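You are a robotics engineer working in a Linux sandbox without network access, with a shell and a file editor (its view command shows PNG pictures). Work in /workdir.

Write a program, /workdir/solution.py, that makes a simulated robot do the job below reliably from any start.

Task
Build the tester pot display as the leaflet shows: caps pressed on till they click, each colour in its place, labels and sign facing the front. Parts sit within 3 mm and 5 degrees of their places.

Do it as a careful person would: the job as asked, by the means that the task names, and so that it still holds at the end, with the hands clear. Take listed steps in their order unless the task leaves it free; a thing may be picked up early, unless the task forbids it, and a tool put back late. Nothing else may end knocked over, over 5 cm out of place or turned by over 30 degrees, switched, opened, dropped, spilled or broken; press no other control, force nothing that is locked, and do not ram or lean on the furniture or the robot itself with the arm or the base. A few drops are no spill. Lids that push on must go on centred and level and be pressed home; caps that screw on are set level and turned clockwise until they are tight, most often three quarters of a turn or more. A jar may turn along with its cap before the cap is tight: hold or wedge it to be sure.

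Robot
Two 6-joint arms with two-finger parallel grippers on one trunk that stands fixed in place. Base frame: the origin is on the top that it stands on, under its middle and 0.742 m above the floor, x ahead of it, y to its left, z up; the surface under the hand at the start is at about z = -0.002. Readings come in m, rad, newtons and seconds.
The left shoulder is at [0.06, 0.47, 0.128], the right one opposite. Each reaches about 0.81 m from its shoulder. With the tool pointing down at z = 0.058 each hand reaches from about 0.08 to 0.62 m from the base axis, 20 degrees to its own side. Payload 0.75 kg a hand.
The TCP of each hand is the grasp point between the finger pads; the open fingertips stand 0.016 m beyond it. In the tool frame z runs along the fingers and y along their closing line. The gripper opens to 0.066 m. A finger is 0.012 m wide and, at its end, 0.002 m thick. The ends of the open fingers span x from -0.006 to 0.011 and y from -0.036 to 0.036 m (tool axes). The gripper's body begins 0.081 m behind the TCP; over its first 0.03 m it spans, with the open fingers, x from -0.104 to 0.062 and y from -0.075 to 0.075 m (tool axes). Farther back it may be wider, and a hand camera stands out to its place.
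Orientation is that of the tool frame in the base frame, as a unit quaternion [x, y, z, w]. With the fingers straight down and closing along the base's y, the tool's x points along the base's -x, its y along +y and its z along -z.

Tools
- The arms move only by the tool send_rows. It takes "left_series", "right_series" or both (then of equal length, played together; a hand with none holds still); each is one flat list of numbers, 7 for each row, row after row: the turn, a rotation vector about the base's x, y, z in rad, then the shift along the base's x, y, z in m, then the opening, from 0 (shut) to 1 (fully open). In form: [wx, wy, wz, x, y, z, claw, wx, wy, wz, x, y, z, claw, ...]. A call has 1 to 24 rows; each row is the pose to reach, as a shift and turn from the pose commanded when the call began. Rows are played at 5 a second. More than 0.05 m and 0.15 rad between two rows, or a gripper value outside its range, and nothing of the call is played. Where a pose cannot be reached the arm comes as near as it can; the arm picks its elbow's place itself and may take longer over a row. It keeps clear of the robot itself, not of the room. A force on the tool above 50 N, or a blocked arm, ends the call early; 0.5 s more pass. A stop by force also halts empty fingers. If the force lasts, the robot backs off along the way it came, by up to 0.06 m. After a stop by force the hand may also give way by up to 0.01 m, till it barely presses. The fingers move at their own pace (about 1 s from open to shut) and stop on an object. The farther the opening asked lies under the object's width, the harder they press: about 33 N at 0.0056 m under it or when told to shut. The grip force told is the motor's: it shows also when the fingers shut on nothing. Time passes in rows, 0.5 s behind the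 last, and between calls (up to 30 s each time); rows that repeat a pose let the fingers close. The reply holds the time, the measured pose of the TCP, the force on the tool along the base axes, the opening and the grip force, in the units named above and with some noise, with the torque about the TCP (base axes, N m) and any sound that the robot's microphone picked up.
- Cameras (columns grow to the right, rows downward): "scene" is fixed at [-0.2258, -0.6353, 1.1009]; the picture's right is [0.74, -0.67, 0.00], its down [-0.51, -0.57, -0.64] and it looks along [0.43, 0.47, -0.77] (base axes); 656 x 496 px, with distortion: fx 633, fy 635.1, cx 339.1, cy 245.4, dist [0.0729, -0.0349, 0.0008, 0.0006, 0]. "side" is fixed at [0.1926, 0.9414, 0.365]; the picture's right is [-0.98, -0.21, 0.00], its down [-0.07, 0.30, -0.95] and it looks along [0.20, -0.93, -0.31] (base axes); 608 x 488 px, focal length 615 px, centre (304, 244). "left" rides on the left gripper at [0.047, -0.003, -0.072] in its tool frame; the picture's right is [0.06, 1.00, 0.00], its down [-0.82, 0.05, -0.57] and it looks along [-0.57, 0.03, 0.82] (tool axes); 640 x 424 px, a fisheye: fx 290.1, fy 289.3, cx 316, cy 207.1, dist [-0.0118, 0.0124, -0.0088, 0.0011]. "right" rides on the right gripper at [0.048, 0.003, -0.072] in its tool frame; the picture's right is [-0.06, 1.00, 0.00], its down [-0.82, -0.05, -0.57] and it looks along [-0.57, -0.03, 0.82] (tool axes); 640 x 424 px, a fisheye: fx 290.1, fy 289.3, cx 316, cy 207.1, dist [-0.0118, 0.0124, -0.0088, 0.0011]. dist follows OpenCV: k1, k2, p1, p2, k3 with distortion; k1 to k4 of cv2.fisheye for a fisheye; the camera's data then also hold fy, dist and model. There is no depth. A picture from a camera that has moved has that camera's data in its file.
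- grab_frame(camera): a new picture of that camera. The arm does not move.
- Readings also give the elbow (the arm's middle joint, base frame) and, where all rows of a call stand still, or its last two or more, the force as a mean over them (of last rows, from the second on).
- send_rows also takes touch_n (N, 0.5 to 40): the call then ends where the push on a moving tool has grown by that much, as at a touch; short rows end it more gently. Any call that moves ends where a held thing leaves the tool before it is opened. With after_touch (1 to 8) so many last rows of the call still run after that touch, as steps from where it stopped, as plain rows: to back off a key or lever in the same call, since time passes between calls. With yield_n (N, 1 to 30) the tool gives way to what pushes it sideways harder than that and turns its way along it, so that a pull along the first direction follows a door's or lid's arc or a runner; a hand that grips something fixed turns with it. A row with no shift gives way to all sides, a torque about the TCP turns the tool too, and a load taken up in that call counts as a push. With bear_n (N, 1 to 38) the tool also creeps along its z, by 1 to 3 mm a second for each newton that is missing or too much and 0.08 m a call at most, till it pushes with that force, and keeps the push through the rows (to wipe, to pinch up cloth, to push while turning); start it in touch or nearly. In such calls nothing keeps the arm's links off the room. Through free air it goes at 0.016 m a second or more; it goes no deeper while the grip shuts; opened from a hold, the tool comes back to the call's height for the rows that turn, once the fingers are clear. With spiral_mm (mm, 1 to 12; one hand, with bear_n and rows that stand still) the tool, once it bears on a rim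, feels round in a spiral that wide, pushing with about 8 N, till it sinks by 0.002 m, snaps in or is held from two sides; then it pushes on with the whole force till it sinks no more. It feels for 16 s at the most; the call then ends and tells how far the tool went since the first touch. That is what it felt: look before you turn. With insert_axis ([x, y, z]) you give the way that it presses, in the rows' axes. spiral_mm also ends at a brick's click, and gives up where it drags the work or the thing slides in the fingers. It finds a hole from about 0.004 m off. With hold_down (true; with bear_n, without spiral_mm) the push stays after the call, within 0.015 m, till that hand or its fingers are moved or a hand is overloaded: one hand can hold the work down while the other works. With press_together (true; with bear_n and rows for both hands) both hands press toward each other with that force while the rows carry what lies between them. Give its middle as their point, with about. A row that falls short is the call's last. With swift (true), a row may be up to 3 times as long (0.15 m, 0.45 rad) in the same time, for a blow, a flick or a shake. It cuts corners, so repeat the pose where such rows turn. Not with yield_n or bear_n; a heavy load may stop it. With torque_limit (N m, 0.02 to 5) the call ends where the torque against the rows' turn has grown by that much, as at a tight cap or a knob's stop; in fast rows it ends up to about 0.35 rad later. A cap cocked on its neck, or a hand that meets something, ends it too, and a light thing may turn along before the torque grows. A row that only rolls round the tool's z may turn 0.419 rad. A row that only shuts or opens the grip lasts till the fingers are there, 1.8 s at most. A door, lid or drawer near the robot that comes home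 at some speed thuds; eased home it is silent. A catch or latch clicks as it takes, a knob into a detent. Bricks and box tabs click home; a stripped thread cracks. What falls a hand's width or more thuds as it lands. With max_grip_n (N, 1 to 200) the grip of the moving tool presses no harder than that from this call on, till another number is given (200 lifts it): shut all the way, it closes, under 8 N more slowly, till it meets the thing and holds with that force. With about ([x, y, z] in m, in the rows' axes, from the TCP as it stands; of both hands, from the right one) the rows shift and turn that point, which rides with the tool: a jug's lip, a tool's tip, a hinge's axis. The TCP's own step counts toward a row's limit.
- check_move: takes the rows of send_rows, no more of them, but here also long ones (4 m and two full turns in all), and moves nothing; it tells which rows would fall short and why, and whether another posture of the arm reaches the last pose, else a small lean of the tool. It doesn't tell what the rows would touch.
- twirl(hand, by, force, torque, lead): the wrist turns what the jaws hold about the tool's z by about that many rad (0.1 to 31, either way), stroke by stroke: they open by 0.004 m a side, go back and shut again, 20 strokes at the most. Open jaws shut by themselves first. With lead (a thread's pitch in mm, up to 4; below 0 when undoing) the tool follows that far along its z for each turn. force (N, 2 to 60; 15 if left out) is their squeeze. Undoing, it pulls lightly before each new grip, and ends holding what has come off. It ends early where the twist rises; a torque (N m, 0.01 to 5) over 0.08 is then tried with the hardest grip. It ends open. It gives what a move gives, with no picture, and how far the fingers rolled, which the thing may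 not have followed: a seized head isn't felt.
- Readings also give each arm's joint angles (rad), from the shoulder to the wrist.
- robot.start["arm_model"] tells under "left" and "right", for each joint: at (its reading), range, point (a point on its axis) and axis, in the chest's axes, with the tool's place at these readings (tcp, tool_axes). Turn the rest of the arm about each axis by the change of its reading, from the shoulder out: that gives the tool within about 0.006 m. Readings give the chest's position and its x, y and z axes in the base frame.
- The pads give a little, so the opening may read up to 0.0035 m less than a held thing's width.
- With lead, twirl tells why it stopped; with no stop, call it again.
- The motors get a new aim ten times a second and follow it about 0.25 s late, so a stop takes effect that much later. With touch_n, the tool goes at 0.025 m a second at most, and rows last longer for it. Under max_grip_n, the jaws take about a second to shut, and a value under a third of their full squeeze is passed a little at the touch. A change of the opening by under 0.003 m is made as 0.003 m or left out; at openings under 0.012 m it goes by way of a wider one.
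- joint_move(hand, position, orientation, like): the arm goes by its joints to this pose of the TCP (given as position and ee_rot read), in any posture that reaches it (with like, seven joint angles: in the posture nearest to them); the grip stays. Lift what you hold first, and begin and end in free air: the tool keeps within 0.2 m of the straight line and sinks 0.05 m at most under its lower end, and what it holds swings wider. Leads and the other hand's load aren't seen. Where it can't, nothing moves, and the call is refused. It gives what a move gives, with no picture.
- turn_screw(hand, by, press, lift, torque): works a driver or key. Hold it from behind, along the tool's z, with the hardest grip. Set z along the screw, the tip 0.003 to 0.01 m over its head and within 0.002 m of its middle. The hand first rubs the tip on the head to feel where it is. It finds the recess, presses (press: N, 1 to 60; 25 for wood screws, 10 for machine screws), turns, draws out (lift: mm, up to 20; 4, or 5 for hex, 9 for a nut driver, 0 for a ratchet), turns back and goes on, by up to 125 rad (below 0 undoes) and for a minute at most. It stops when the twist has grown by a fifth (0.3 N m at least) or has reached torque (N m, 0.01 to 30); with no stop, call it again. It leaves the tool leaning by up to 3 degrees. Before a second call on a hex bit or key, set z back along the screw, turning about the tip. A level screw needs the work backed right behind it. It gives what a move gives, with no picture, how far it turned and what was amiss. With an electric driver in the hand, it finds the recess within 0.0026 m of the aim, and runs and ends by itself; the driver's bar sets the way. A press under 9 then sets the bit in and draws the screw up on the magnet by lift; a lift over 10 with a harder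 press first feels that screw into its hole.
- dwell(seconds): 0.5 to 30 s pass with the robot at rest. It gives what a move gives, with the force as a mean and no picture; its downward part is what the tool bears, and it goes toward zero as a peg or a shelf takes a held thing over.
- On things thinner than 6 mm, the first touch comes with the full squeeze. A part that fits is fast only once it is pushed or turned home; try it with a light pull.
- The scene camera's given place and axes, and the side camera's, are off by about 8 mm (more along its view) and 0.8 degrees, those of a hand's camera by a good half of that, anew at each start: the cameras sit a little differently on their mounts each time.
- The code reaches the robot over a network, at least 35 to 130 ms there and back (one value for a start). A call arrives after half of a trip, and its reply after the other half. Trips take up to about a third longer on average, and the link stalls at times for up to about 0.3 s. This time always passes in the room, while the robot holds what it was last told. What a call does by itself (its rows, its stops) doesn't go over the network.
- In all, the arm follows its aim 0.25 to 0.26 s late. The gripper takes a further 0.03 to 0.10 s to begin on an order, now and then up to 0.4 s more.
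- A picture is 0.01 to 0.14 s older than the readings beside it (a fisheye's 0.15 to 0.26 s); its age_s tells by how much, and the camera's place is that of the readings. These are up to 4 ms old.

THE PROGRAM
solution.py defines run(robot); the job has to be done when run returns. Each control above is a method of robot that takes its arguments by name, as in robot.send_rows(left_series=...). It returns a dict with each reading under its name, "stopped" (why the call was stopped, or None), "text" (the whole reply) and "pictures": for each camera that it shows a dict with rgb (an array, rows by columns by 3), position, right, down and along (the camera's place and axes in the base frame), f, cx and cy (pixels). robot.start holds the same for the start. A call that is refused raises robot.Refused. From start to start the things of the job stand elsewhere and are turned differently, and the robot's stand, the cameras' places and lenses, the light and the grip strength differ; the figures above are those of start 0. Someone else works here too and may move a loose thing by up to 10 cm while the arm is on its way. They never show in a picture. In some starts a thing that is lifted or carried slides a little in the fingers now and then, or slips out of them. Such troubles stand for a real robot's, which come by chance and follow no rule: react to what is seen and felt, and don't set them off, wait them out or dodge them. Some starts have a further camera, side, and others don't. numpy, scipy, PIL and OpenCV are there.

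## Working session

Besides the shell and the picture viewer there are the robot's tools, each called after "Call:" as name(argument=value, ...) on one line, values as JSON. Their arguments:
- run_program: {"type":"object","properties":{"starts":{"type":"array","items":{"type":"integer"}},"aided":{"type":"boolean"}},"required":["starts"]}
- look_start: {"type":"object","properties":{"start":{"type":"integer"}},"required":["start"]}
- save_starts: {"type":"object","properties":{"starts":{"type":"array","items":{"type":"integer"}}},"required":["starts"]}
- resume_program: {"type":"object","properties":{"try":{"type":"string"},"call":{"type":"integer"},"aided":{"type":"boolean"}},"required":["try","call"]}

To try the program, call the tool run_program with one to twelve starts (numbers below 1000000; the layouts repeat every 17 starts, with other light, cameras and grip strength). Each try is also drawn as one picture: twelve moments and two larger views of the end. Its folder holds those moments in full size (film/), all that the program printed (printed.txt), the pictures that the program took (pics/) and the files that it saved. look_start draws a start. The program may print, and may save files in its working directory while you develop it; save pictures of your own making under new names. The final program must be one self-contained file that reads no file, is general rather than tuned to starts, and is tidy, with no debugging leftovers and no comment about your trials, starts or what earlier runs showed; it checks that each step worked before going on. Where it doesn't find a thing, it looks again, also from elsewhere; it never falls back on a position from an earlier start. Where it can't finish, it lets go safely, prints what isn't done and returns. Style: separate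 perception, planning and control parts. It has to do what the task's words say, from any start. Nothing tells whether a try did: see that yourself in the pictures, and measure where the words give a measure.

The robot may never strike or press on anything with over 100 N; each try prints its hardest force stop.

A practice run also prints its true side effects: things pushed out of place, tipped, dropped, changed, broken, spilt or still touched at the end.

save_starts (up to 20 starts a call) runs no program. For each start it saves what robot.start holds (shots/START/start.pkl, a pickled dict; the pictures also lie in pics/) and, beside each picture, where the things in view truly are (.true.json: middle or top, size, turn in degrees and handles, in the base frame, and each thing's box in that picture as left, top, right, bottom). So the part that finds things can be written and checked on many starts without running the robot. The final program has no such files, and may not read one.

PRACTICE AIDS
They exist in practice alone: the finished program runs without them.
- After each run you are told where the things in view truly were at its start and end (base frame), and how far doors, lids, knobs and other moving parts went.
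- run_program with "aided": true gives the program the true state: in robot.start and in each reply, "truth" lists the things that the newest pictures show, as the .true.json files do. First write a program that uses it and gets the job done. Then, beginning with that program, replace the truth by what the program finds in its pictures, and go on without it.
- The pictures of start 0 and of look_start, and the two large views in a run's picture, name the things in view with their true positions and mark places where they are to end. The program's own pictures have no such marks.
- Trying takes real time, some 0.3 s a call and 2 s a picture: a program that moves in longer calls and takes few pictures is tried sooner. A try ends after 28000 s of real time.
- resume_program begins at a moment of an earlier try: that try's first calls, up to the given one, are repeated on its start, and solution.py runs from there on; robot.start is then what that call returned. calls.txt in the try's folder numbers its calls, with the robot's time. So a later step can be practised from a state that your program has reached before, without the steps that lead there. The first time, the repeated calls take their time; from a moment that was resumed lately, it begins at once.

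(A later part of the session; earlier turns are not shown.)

```bash
cd /workdir && ls src dev data | head -100 && wc -l src/*.py && cat src/10_geometry.py src/20_solids.py
```

```text
data:
cal0.pkl
cal1.pkl
cal10.pkl
cal11.pkl
cal12.pkl
cal13.pkl
cal14.pkl
cal15.pkl
cal16.pkl
cal2.pkl
cal3.pkl
cal4.pkl
cal5.pkl
cal6.pkl
cal7.pkl
cal8.pkl
cal9.pkl
col.pkl
mounts.pkl
scene0.pkl
scene1.pkl
scene10.pkl
scene11.pkl
scene12.pkl
scene13.pkl
scene14.pkl
scene15.pkl
scene16.pkl
scene2.pkl
scene3.pkl
scene4.pkl
scene5.pkl
scene6.pkl
scene7.pkl
scene8.pkl
scene9.pkl
survey0.pkl
survey1.pkl
survey10.pkl
survey11.pkl
survey12.pkl
survey13.pkl
survey14.pkl
survey15.pkl
survey16.pkl
survey2.pkl
survey3.pkl
survey4.pkl
survey5.pkl
survey6.pkl
survey7.pkl
survey8.pkl
survey9.pkl

dev:
__pycache__
cal1.py
cal2.py
cal3.py
cam.py
col1.py
col2.py
crop.py
det1.py
det2.py
dim1.py
dim2.py
dim3.py
dim4.py
dim5.py
fing.py
fing2.py
fing3.py
fing4.py
fit0.pkl
fit0.py
fit1.py
fit2.py
fit3.py
kin.py
lab.py
lab2.py
list.py
load.py
mont.py
plan1.py
pt.py
t1.py
t2.py
t3.py
t4.py
t5.py
t6.py
t7.py
t8.py
t9.py
tile.py
v1.py
v2.py
  149 src/10_geometry.py
  177 src/20_solids.py
  160 src/25_kit.py
   67 src/27_kinds.py
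  255 src/30_view.py
  129 src/40_search.py
  173 src/42_calibration.py
  175 src/45_scene.py
   43 src/48_leaflet.py
   74 src/50_grips.py
  233 src/55_planner.py
  138 src/60_arm.py
 1773 total
"""Build the tester pot display with two arms and their hand cameras.

The file has five parts: geometry, the shapes of the kit, perception, planning and control.
Lengths are in metres, angles in radians, and a pose is a 4 x 4 matrix in the robot's base frame.
"""
import itertools
from dataclasses import dataclass, field, replace

import cv2
import numpy as np
from scipy.optimize import least_squares, linear_sum_assignment
from scipy.spatial.transform import Rotation

MM = 0.001
DEG = np.pi / 180


class Setback(Exception):
    """A step did not work out; the caller may look again and try another way."""


# ======================================================================================
# Geometry
# ======================================================================================

def shift(x=0.0, y=0.0, z=0.0):
    x, y, z = np.broadcast_arrays(x, y, z)
    pose = np.tile(np.eye(4), x.shape + (1, 1))
    pose[..., 0, 3], pose[..., 1, 3], pose[..., 2, 3] = x, y, z
    return pose


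def turn(axis, angle):
    """Rotation about the x (0), y (1) or z (2) axis; the angle may be an array."""
    angle = np.asarray(angle, float)
    i, j = (axis + 1) % 3, (axis + 2) % 3
    pose = np.tile(np.eye(4), angle.shape + (1, 1))
    pose[..., i, i] = pose[..., j, j] = np.cos(angle)
    pose[..., j, i] = np.sin(angle)
    pose[..., i, j] = -pose[..., j, i]
    return pose


def make_pose(rotation, position):
    pose = np.eye(4)
    pose[:3, :3], pose[:3, 3] = rotation, position
    return pose


def from_twist(twist):
    """Pose from a shift and a rotation vector."""
    return make_pose(cv2.Rodrigues(np.asarray(twist[3:], float))[0], twist[:3])


def to_twist(pose):
    return np.r_[pose[:3, 3], Rotation.from_matrix(pose[:3, :3]).as_rotvec()]


def invert(pose):
    return np.linalg.inv(pose)


def carry(pose, points):
    """Points of a frame in its parent frame; several poses give several sets of points."""
    points = np.asarray(points)
    if pose.ndim == 2:
        return points @ pose[:3, :3].T + pose[:3, 3]
    return points @ np.swapaxes(pose[..., :3, :3], -1, -2) + pose[..., None, :3, 3]


def unit(vectors):
    return vectors / (np.linalg.norm(vectors, axis=-1, keepdims=True) + 1e-12)


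def wrap(angle, period=2 * np.pi):
    return (angle + period / 2) % period - period / 2


def heading(pose):
    return np.arctan2(pose[..., 1, 0], pose[..., 0, 0])


def lean(pose):
    """Angle between the pose's z axis and its parent's."""
    return np.arccos(np.clip(pose[..., 2, 2], -1, 1))


def blend(start, end, count):
    """Poses along the straight way from start (left out) to end."""
    step = to_twist(invert(start) @ end)
    return np.array([start @ from_twist(step * share) for share in np.arange(1, count + 1) / count])


class Linkage:
    """Kinematics of one arm: waist, shoulder, elbow, forearm roll, wrist pitch, wrist roll."""

    UPPER = np.array([0.05964, 0.0, 0.3])
    FOREARM = 0.3
    HAND = 0.1997
    LOWEST = np.array([-2.95, -1.75, 0.42, -2.95, 0.22, -2.95])
    HIGHEST = np.array([2.95, 1.15, 2.95, 2.95, 2.05, 2.95])

    def __init__(self, side, stand_error=np.zeros(5)):
        self.sign = 1 if side == "left" else -1
        self.root = shift(0.06, 0.47 * self.sign, 0.128) @ from_twist(np.r_[stand_error, 0])
        self.shoulder = self.root[:3, 3]

    def frames(self, joints):
        """Frames of the upper arm, the forearm and the tool; joints may be an array of postures."""
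        q = np.moveaxis(np.asarray(joints, float), -1, 0)
        upper = self.root @ turn(2, -self.sign * q[0]) @ turn(1, q[1])
        fore = upper @ shift(*self.UPPER) @ turn(1, q[2])
        wrist = fore @ shift(z=self.FOREARM) @ turn(2, -self.sign * q[3]) @ turn(1, q[4])
        return upper, fore, wrist @ turn(2, -self.sign * q[5]) @ shift(z=self.HAND)

    def tool(self, joints):
        return self.frames(joints)[2]

    def solve(self, tool):
        """Elbow-up joint angles for tool poses; a pose out of reach gets the stretched arm."""
        tool = invert(self.root) @ tool
        wrist = tool[..., :3, 3] - self.HAND * tool[..., :3, 2]
        out, up = np.hypot(wrist[..., 0], wrist[..., 1]), wrist[..., 2]
        upper, kink = np.linalg.norm(self.UPPER), np.arctan2(self.UPPER[0], self.UPPER[2])
        cosine = (out ** 2 + up ** 2 - upper ** 2 - self.FOREARM ** 2) / (2 * upper * self.FOREARM)
        bend = np.arccos(np.clip(cosine, -1, 1))
        waist = np.arctan2(wrist[..., 1], wrist[..., 0])
        pitch = np.arctan2(out, up) - kink - np.arctan2(self.FOREARM * np.sin(bend),
                                                        upper + self.FOREARM * np.cos(bend))
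        rest = turn(1, -pitch - bend - kink) @ turn(2, -waist) @ tool
        return np.stack([-self.sign * waist, pitch, bend + kink,
                         -self.sign * np.arctan2(rest[..., 1, 2], rest[..., 0, 2]), lean(rest),
                         -self.sign * np.arctan2(rest[..., 2, 1], -rest[..., 2, 0])], -1)

    def allows(self, joints):
        return ((joints >= self.LOWEST) & (joints <= self.HIGHEST)).all(-1)

    def jacobian(self, joints, point=(0, 0, 0)):
        """Shift of a point of the tool, and turn of the tool, for each joint's motion."""
        tools = self.tool(joints + np.vstack([np.zeros(6), 1e-5 * np.eye(6)])) @ shift(*point)
        turns = Rotation.from_matrix(tools[1:, :3, :3] @ tools[0, :3, :3].T).as_rotvec()
        return np.hstack([tools[1:, :3, 3] - tools[0, :3, 3], turns]).T / 1e-5

    def weight_torques(self, joints):
        """Torque that the weight of the links puts on each joint."""
        upper, fore, tool = self.frames(joints + np.vstack([np.zeros(6), 1e-5 * np.eye(6)]))
        elbow, wrist = fore[:, 2, 3], tool[:, 2, 3] - self.HAND * tool[:, 2, 2]
        energy = 9.81 * (0.4 * elbow + 0.375 * (elbow + wrist) + 0.6 * (wrist + 0.08 * tool[:, 2, 2]))
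        return (energy[0] - energy[1:]) / 1e-5


class Solids:
    """A set of boxes and drums, for lines of sight and for clearances."""

    def __init__(self, poses=(), halves=(), drums=()):
        self.poses = np.array(poses, float).reshape(-1, 4, 4)
        self.halves = np.array(halves, float).reshape(-1, 3)
        self.drums = np.array(drums, bool).reshape(-1)

    def __add__(self, other):
        return Solids(np.r_[self.poses, other.poses], np.r_[self.halves, other.halves],
                      np.r_[self.drums, other.drums])

    def at(self, pose):
        return Solids(pose @ self.poses, self.halves, self.drums)

    def grown(self, margin):
        return Solids(self.poses, np.maximum(self.halves + margin, 0.2 * MM), self.drums)

    def __getitem__(self, chosen):
        return Solids(self.poses[chosen], self.halves[chosen], self.drums[chosen])

    def local(self, points):
        return (points[None] - self.poses[:, None, :3, 3]) @ self.poses[:, :3, :3]

    def distances(self, points):
        """Signed distance of each point from each solid."""
        local = np.abs(self.local(points))
        excess = local - self.halves[:, None]
        radial = np.hypot(local[self.drums, :, 0], local[self.drums, :, 1])
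        excess[self.drums, :, 0] = radial - self.halves[self.drums, :1]
        excess[self.drums, :, 1] = -1
        outside = np.maximum(excess, 0)
        deepest = np.maximum(np.maximum(excess[..., 0], excess[..., 1]), excess[..., 2])
        return np.sqrt(np.einsum("mnk,mnk->mn", outside, outside)) + np.minimum(deepest, 0)

    def distance(self, points):
        return self.distances(points).min(0, initial=1.0)

    def clearances(self, clouds, radii, most=30 * MM):
        """How far each cloud of balls keeps from the solids, up to some distance."""
        centres = clouds.mean(1)
        extents = (np.linalg.norm(clouds - centres[:, None], axis=2) + radii).max(1)
        close, result = self.distances(centres) < extents + most, np.full(len(clouds), most)
        for index in np.flatnonzero(close.any(1)):
            rows = close[index]
            distances = self[index].distances(clouds[rows].reshape(-1, 3)).reshape(rows.sum(), -1)
            result[rows] = np.minimum(result[rows], (distances - radii).min(1))
        return result

    def hide(self, eye, points):
        """Which points lie behind a solid, seen from the eye."""
        start = self.local(eye[None])
        ray = self.local(points) - start
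        ray[np.abs(ray) < 1e-9] = 1e-9
        middle, span = -start / ray, self.halves[:, None] / np.abs(ray)
        flat, foot = ray[self.drums, :, :2], start[self.drums, :, :2]
        square = (flat ** 2).sum(-1)
        nearest = -(flat * foot).sum(-1) / square
        chord = nearest ** 2 - ((foot ** 2).sum(-1) - self.halves[self.drums, :1] ** 2) / square
        middle[self.drums, :, :2] = nearest[..., None]
        span[self.drums, :, :2] = np.where(chord > 0, np.sqrt(np.abs(chord)), -1)[..., None]
        enter, leave = (middle - span).max(-1), (middle + span).min(-1)
        return ((enter < leave) & (enter < 1) & (leave > 0)).any(0)


def box(low, high):
    low, high = np.array(low, float), np.array(high, float)
    return Solids(shift(*(low + high) / 2), (high - low) / 2, [False])


def drum(radius, bottom, top, x=0.0, y=0.0):
    return Solids(shift(x, y, (bottom + top) / 2), [radius, radius, (top - bottom) / 2], [True])


def rod(start, end, radius):
    axis = unit(end - start)
    side = unit(np.cross(axis, [0.3, 0.5, 0.8]))
    pose = make_pose(np.c_[side, np.cross(axis, side), axis], (start + end) / 2)
    return Solids(pose, [radius, radius, np.linalg.norm(end - start) / 2], [True])


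UP = np.array([0.0, 0.0, 1.0])


class Shape:
    """What a kind of thing looks like: its solids, and the edges that a picture shows of it.

    An edge sample holds its place, its direction (as long as the piece it stands for), the normals
    of the two faces that meet there, and the way to its darker side if that is known.
    `tone` is -1 for a thing darker than what lies round it and 1 for a lighter one.
    """

    def __init__(self, tone=0, spacing=3 * MM):
        self.tone, self.spacing = tone, spacing
        self.solids = Solids()
        self.edges = np.zeros((0, 5, 3))
        self.flanks = np.zeros((0, 6))

    def _shares(self, length, least=2):
        count = max(least, int(round(length / self.spacing)))
        return (np.arange(count)[:, None] + 0.5) / count

    def _add(self, points, pieces, first, second, darker=None):
        darker = self.tone * (np.asarray(first) + second) if darker is None else darker
        self.edges = np.r_[self.edges, np.stack(np.broadcast_arrays(points, pieces, first, second, darker), 1)]

    def line(self, start, end, first, second, darker=None):
        start, way = np.array(start, float), np.subtract(end, start)
        shares = self._shares(np.linalg.norm(way))
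        self._add(start + shares * way, way / len(shares), np.array(first, float), np.array(second, float), darker)

    def circle(self, radius, z, x=0.0, y=0.0, face=1, sunk=False):
        """The rim of a drum's top (face 1) or bottom (face -1), or that of a hole sunk into a top."""
        angles = 2 * np.pi * self._shares(2 * np.pi * radius, least=12)[:, 0]
        out = np.c_[np.cos(angles), np.sin(angles), 0 * angles]
        pieces = np.cross(UP, out) * 2 * np.pi * radius / len(angles)
        self._add([x, y, z] + radius * out, pieces, face * UP, face * UP if sunk else out, -out if sunk else None)

    def flank(self, radius, bottom, top, x=0.0, y=0.0, top_radius=None):
        """A round side, whose outline depends on where it is seen from."""
        growth = 0 if top_radius is None else top_radius - radius
        shares = self._shares(top - bottom)
        rows = np.broadcast_arrays(x, y, bottom + shares * (top - bottom), radius + shares * growth,
                                   growth / (top - bottom), (top - bottom) / len(shares))
        self.flanks = np.r_[self.flanks, np.hstack(rows)]

    def add_drum(self, radius, bottom, top, x=0.0, y=0.0, rims=(-1, 1)):
        self.solids += drum(radius, bottom, top, x, y)
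        self.flank(radius, bottom, top, x, y)
        for face in rims:
            self.circle(radius, top if face > 0 else bottom, x, y, face)

    def add_box(self, length, width, bottom, top, foot=True):
        self.solids += box([-length / 2, -width / 2, bottom], [length / 2, width / 2, top])
        middle, half = np.array([0, 0, bottom + top]) / 2, np.diag([length, width, top - bottom]) / 2
        for axis, a, b in itertools.product(range(3), (-1, 1), (-1, 1)):
            first, second = a * half[axis - 1], b * half[axis - 2]
            centre = middle + first + second
            if foot or centre[2] >= middle[2]:
                self.line(centre - half[axis], centre + half[axis], unit(first), unit(second))

    def add_shape(self, other, pose):
        """Take in another shape, which stands upright at a pose in this one's frame."""
        edges = other.edges @ pose[:3, :3].T
        edges[:, 0] += pose[:3, 3]
        self.edges = np.r_[self.edges, edges]
        self.flanks = np.r_[self.flanks, np.c_[carry(pose, other.flanks[:, :3]), other.flanks[:, 3:]]]
        self.solids += other.solids.at(pose)

    def skin(self, spacing):
        """Points on the edges and the round sides, about one in each cube of that size."""
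        ring = np.array([[1, 0, 0], [0, 1, 0], [-1, 0, 0], [0, -1, 0]])
        points = np.r_[self.edges[:, 0], (self.flanks[:, None, :3] + self.flanks[:, None, 3:4] * ring).reshape(-1, 3)]
        return points[np.unique(np.floor(points / spacing + 0.01), axis=0, return_index=True)[1]]

    def outline(self, eye):
        """Places, directions and darker sides of the edges that face an eye in the thing's frame."""
        points, pieces, first, second, darker = np.moveaxis(self.edges, 1, 0)
        sight = unit(eye - points)
        facing = np.sort([(first * sight).sum(1), (second * sight).sum(1)], 0)
        crease = (facing[0] > 0) & ((first * second).sum(1) < 0.99)
        keep = (facing[1] > 0.08) & ~(crease & (facing[0] < 0.15))
        parts = [(points[keep], pieces[keep], (darker * ~crease[:, None])[keep])]
        centres, (radii, slopes, lengths) = self.flanks[:, :3], self.flanks[:, 3:].T
        offset = eye - centres
        cosine = (radii + slopes * offset[:, 2]) / (np.hypot(offset[:, 0], offset[:, 1]) + 1e-9)
        keep = np.abs(cosine) < 0.97
        for sign in (-1, 1):
            angles = np.arctan2(offset[:, 1], offset[:, 0]) + sign * np.arccos(np.clip(cosine, -1, 1))
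            out = np.c_[np.cos(angles), np.sin(angles), 0 * angles]
            parts.append(((centres + radii[:, None] * out)[keep],
                          ((UP + slopes[:, None] * out) * lengths[:, None])[keep], self.tone * out[keep]))
        points, pieces, darker = (np.vstack(column) for column in zip(*parts))
        keep = ~self.solids.grown(-0.6 * MM).hide(eye, points)
        return points[keep], pieces[keep], darker[keep]
```

```bash
cd /workdir && cat src/25_kit.py src/27_kinds.py
```

```text
# ======================================================================================
# The kit and the hand (each thing's frame lies in the middle of its underside; -y is its front)
# ======================================================================================

BASE_SIZE = (270 * MM, 186 * MM, 26 * MM)
RECESS_RADIUS, SOCKET_RADIUS = 22.1 * MM, 10.35 * MM
PITCH, FRONT_ROW = 64 * MM, -61 * MM
SHORT_SOCKET, LONG_SOCKET = (105 * MM, 3 * MM), (73 * MM, 67 * MM)
POT_RADIUS, POT_HEIGHT = 20.3 * MM, 52 * MM
LABEL_ANGLE, LABEL_HEIGHTS = 65 * DEG, (9 * MM, 36 * MM)
POST_RADIUS, SHORT_POST, LONG_POST, PEG_LENGTH = 10 * MM, 77 * MM, 132 * MM, 22 * MM
CAP_RADIUS, CAP_HEIGHT = 9.2 * MM, 18 * MM
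SHELF_WIDTH, SHELF_THICKNESS = 54 * MM, 10 * MM
ARCH_WIDTH, ARCH_HEIGHT = 18.8 * MM, 80 * MM
SIGN_SIZE, SWATCHES = (152 * MM, 4 * MM, 70 * MM), np.arange(-4, 5) * 15.2 * MM
RACK_HEIGHT, RACK_HOLES = 21 * MM, np.array([-90, -30, 30, 90]) * MM


def row_of(count):
    return (np.arange(count) - (count - 1) / 2) * PITCH


def base_shape():
    shape = Shape(tone=-1, spacing=5 * MM)
    length, width, height = BASE_SIZE
    shape.add_box(length, width, 0, height, foot=False)
    for x in row_of(4):
        shape.circle(RECESS_RADIUS, height, x, FRONT_ROW, sunk=True)
    for (x, y), sign in itertools.product((SHORT_SOCKET, LONG_SOCKET), (-1, 1)):
        shape.circle(SOCKET_RADIUS, height, sign * x, y, sunk=True)
    return shape


def pot_shape(with_label=False):
    shape = Shape(spacing=3 * MM)
    shape.add_drum(POT_RADIUS, 0, 38 * MM, rims=())
    shape.add_drum(21 * MM, 38 * MM, POT_HEIGHT - MM, rims=())
    shape.circle(20.6 * MM, POT_HEIGHT)
    shape.circle(POT_RADIUS - 0.2 * MM, 1.8 * MM, face=-1)
    if with_label:
        for side in (-1, 1):
            out = np.array([side * np.sin(LABEL_ANGLE), -np.cos(LABEL_ANGLE), 0])
            shape.line(*(POT_RADIUS * out + z * UP for z in LABEL_HEIGHTS), out, out)
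    return shape


def post_shape(height):
    shape, shoulder = Shape(spacing=3 * MM), height - PEG_LENGTH
    shape.add_drum(POST_RADIUS, 0, shoulder, rims=(1,))
    shape.circle(POST_RADIUS - 0.2 * MM, 1.5 * MM, face=-1)
    shape.add_drum(5 * MM, shoulder, height - 4 * MM, rims=())
    shape.flank(5 * MM, height - 4 * MM, height, top_radius=3.6 * MM)
    shape.circle(3.6 * MM, height)
    shape.solids += drum(3.6 * MM, shoulder, height)
    return shape


def cap_shape():
    shape = Shape(tone=-1, spacing=2 * MM)
    shape.add_drum(CAP_RADIUS, 0, 15.8 * MM)
    shape.solids += drum(5.5 * MM, 0, CAP_HEIGHT)
    return shape


def shelf_shape(recesses, hole):
    shape = Shape(tone=1, spacing=5 * MM)
    shape.add_box(2 * hole + 32 * MM, SHELF_WIDTH, 0, SHELF_THICKNESS)
    for x in row_of(recesses):
        shape.circle(RECESS_RADIUS, SHELF_THICKNESS, x, sunk=True)
    for x in (-hole, hole):
        shape.circle(5.5 * MM, SHELF_THICKNESS, x, sunk=True)
    return shape


def arch_shape():
    shape = Shape(tone=-1, spacing=4 * MM)
    shape.add_box(169 * MM, ARCH_WIDTH, 63.3 * MM, ARCH_HEIGHT)
    for side in (-1, 1):
        shape.add_drum(9.1 * MM, 0, 63.3 * MM, side * LONG_SOCKET[0], rims=(-1,))
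        ends = [(x, side * 2.6 * MM, ARCH_HEIGHT) for x in (-77 * MM, 77 * MM)]
        shape.line(*ends, UP, UP, darker=(0, -side, 0))
    return shape


def sign_shape():
    shape, front = Shape(spacing=5 * MM), (0, -1, 0)
    length, thickness, height = SIGN_SIZE
    shape.add_box(length, thickness, 0, height)
    for x, side in itertools.product(SWATCHES, (-1, 1)):
        low, high = ((x + side * 6.8 * MM, -thickness / 2, z) for z in (17.5 * MM, 34.5 * MM))
        shape.line(low, high, front, front)
    for z in (17.5 * MM, 34.5 * MM):
        shape.line((SWATCHES[0], -thickness / 2, z), (SWATCHES[-1], -thickness / 2, z), front, front)
    return shape


def rack_shape():
    shape = Shape(spacing=5 * MM)
    shape.add_box(236 * MM, 50 * MM, 0, RACK_HEIGHT)
    for x in RACK_HOLES:
        shape.circle(11.6 * MM, RACK_HEIGHT, x, sunk=True)
    return shape


def cup_shape():
    shape = Shape(spacing=4 * MM)
    shape.add_drum(25 * MM, 0, 75 * MM)
    shape.circle(21.6 * MM, 75 * MM, sunk=True)
    return shape


def leaflet_shape():
    shape = Shape(tone=1, spacing=10 * MM)
    shape.add_box(420 * MM, 4 * MM, 0, 301 * MM)
    shape.solids += box([-0.21, 0, 0], [0.21, 0.06, 0.28]) + box([-0.21, 0, 0], [0.21, 0.12, 0.17])
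    return shape


def finger_shape(gap):
    """The two straight edges of each finger that the hand's own camera sees against the room."""
    shape = Shape(spacing=1.5 * MM)
    toward_camera = (1, 0, 0)
    for sign in (-1, 1):
        outer = (np.array([[8.86, 2.66, 14], [17.34, 21.22, -28]]) * MM + [0, gap / 2, 0]) * [1, sign, 1]
        inner = (np.array([[-2.17, 0.22, 14], [-20.25, 5.31, -36]]) * MM + [0, gap / 2, 0]) * [1, sign, 1]
        shape.line(*outer, toward_camera, toward_camera, darker=(0, -sign, 0))
        shape.line(*inner, toward_camera, toward_camera, darker=(0, sign, 0))
    return shape


def finger_hulls(gap):
    """Corners of convex pieces that together cover the fingers, in the tool frame."""
    blade = [(8.5, 0, 16.5), (8.5, 2, 16.5), (-1.3, 0, 16.5), (-1.3, 2, 16.5), (20, 5.5, -38), (19.5, 25.5, -38),
             (-34, 8, -70), (-34, 33, -70), (10, 8, -62), (10, 33, -62)]
    angles = np.linspace(0, 2 * np.pi, 14, endpoint=False)
    knuckle = [(14.5 + 13.5 * np.cos(a), y, -52.5 + 14.5 * np.sin(a)) for a in angles for y in (6.5, 32)]
    carriage = list(itertools.product((-34, 16), (12, 42), (-85, -58)))
    rail = list(itertools.product((-25, 20), (-40, 45), (-95, -78)))
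    return [(np.array(piece) * MM + [0, gap / 2, 0]) * [1, sign, 1]
            for piece in (blade, knuckle, carriage, rail) for sign in (-1, 1)]


def arm_solids(linkage, joints, with_hand=True):
    upper, fore, tool = linkage.frames(joints)
    elbow, wrist = fore[:3, 3], carry(tool, [0, 0, -linkage.HAND])
    solids = rod(linkage.shoulder, carry(upper, [0, 0, 0.32]), 35 * MM) + rod(elbow, wrist, 42 * MM)
    if with_hand:
        solids += (box([-0.03, -0.07, -0.085], [0.03, 0.07, 0.018]) + box([-0.04, -0.08, -0.23], [0.065, 0.08, -0.06])
                   + box([-0.11, -0.03, -0.16], [0, 0.03, -0.08])).at(tool)
    return solids


def robot_solids(table):
    """The trunk and the feet of the arms."""
    solids = drum(58 * MM, table, 0.06) + drum(40 * MM, table, 1.0)
    for y in (-0.47, 0.47):
        solids += drum(108 * MM, table, 20 * MM, 0.06, y) + drum(68 * MM, table, 0.16, 0.06, y)
    return solids


@dataclass(eq=False)
class Kind:
    """A kind of thing. Its colours, as shares of white, show at its probe points from any side.

    `period` is the turn about z after which it looks the same (0 if it is round), and `rests` are
    its poses when it rests on a level top, the upright one first.
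    """
    name: str
    shape: Shape
    colours: list
    probes: np.ndarray
    period: float
    rests: list = field(default_factory=lambda: [np.eye(4)])
    stands_out: bool = True
    sure: float = 0.55

    def __post_init__(self):
        self.probes = np.array(self.probes, float).reshape(-1, 3)
        self.skin = self.shape.skin(8 * MM)
        self.height = self.shape.edges[:, 0, 2].max()
        self.middle = self.height / 2 * UP
        self.reach = np.linalg.norm(self.skin - self.middle, axis=1).max()


def lattice(xs, ys, zs):
    return np.array(list(itertools.product(xs, ys, zs))) * MM


def on_side(half_width):
    return [shift(z=half_width) @ turn(0, sign * np.pi / 2) for sign in (1, -1)]


def upside_down(height):
    return shift(z=height) @ turn(0, np.pi)


WHITE, BLACK, WOOD, CREAM = (1.0, 1.0, 1.0), (0.2, 0.2, 0.2), (0.68, 0.53, 0.35), (0.7, 0.6, 0.42)
PAINTS = {"red": (0.89, 0.28, 0.28), "orange": (1.04, 0.6, 0.23), "yellow": (1.01, 0.95, 0.3),
          "green": (0.44, 0.79, 0.35), "teal": (0.3, 0.75, 0.78), "blue": (0.27, 0.39, 0.81),
          "purple": (0.55, 0.37, 0.73), "pink": (1.08, 0.72, 0.92), "grey": (0.5, 0.52, 0.54)}

BASE = Kind("base", base_shape(), [(0.31, 0.45, 0.41)], lattice((-125, -60, 0, 60, 125), (-85, -25, 30, 85), [26]),
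            2 * np.pi)
POT = Kind("pot", pot_shape(), list(PAINTS.values()), lattice([0], [0], [47]), 0,
           [np.eye(4), on_side(21 * MM)[0], upside_down(POT_HEIGHT)])
LABELLED_POT = pot_shape(with_label=True)
POSTS = {name: Kind(name, post_shape(height), [WOOD], lattice([0], [0], np.linspace(15, height / MM - 25, 3)), 0,
                    [np.eye(4), on_side(POST_RADIUS)[0]], stands_out=False, sure=0.39)
         for name, height in (("short post", SHORT_POST), ("long post", LONG_POST))}
CAP = Kind("cap", cap_shape(), [BLACK], lattice([0], [0], [9]), 0,
           [np.eye(4), on_side(CAP_RADIUS)[0], upside_down(CAP_HEIGHT)])
SHELVES = {name: Kind(name, shelf_shape(count, hole), [WHITE],
                      lattice(np.linspace(-hole, hole, 5) / MM * 1.1, (-20, 20), [10]), np.pi,
                      [np.eye(4), upside_down(SHELF_THICKNESS)])
           for name, count, hole in (("long shelf", 3, SHORT_SOCKET[0]), ("short shelf", 2, LONG_SOCKET[0]))}
ARCH = Kind("arch", arch_shape(), [BLACK], np.r_[lattice((-70, -25, 25, 70), [0], [72]), lattice((-73, 73), [0], [30])],
            np.pi, [np.eye(4), on_side(ARCH_WIDTH / 2)[0], upside_down(ARCH_HEIGHT)])
SIGN = Kind("sign", sign_shape(), [(0.17, 0.27, 0.22)], lattice((-60, -20, 20, 60), [0], (39, 64)),
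            2 * np.pi, [np.eye(4), *on_side(SIGN_SIZE[1] / 2)], sure=0.37)
RACK = Kind("rack", rack_shape(), [(0.85, 0.72, 0.55)], lattice((-110, -60, 0, 60, 110), (-17, 17), [21]), np.pi,
            sure=0.45)
CUP = Kind("cup", cup_shape(), [(0.65, 0.17, 0.12), (0.8, 0.72, 0.1), (0.15, 0.2, 0.55)], lattice([0], [0], [30]), 0,
           sure=0.35)
LEAFLET = Kind("leaflet", leaflet_shape(), [WHITE], lattice((-195, -100, 0, 100, 195), [0], (15, 150)), 2 * np.pi,
               [shift(z=4 * MM) @ turn(0, -30 * DEG)])
```

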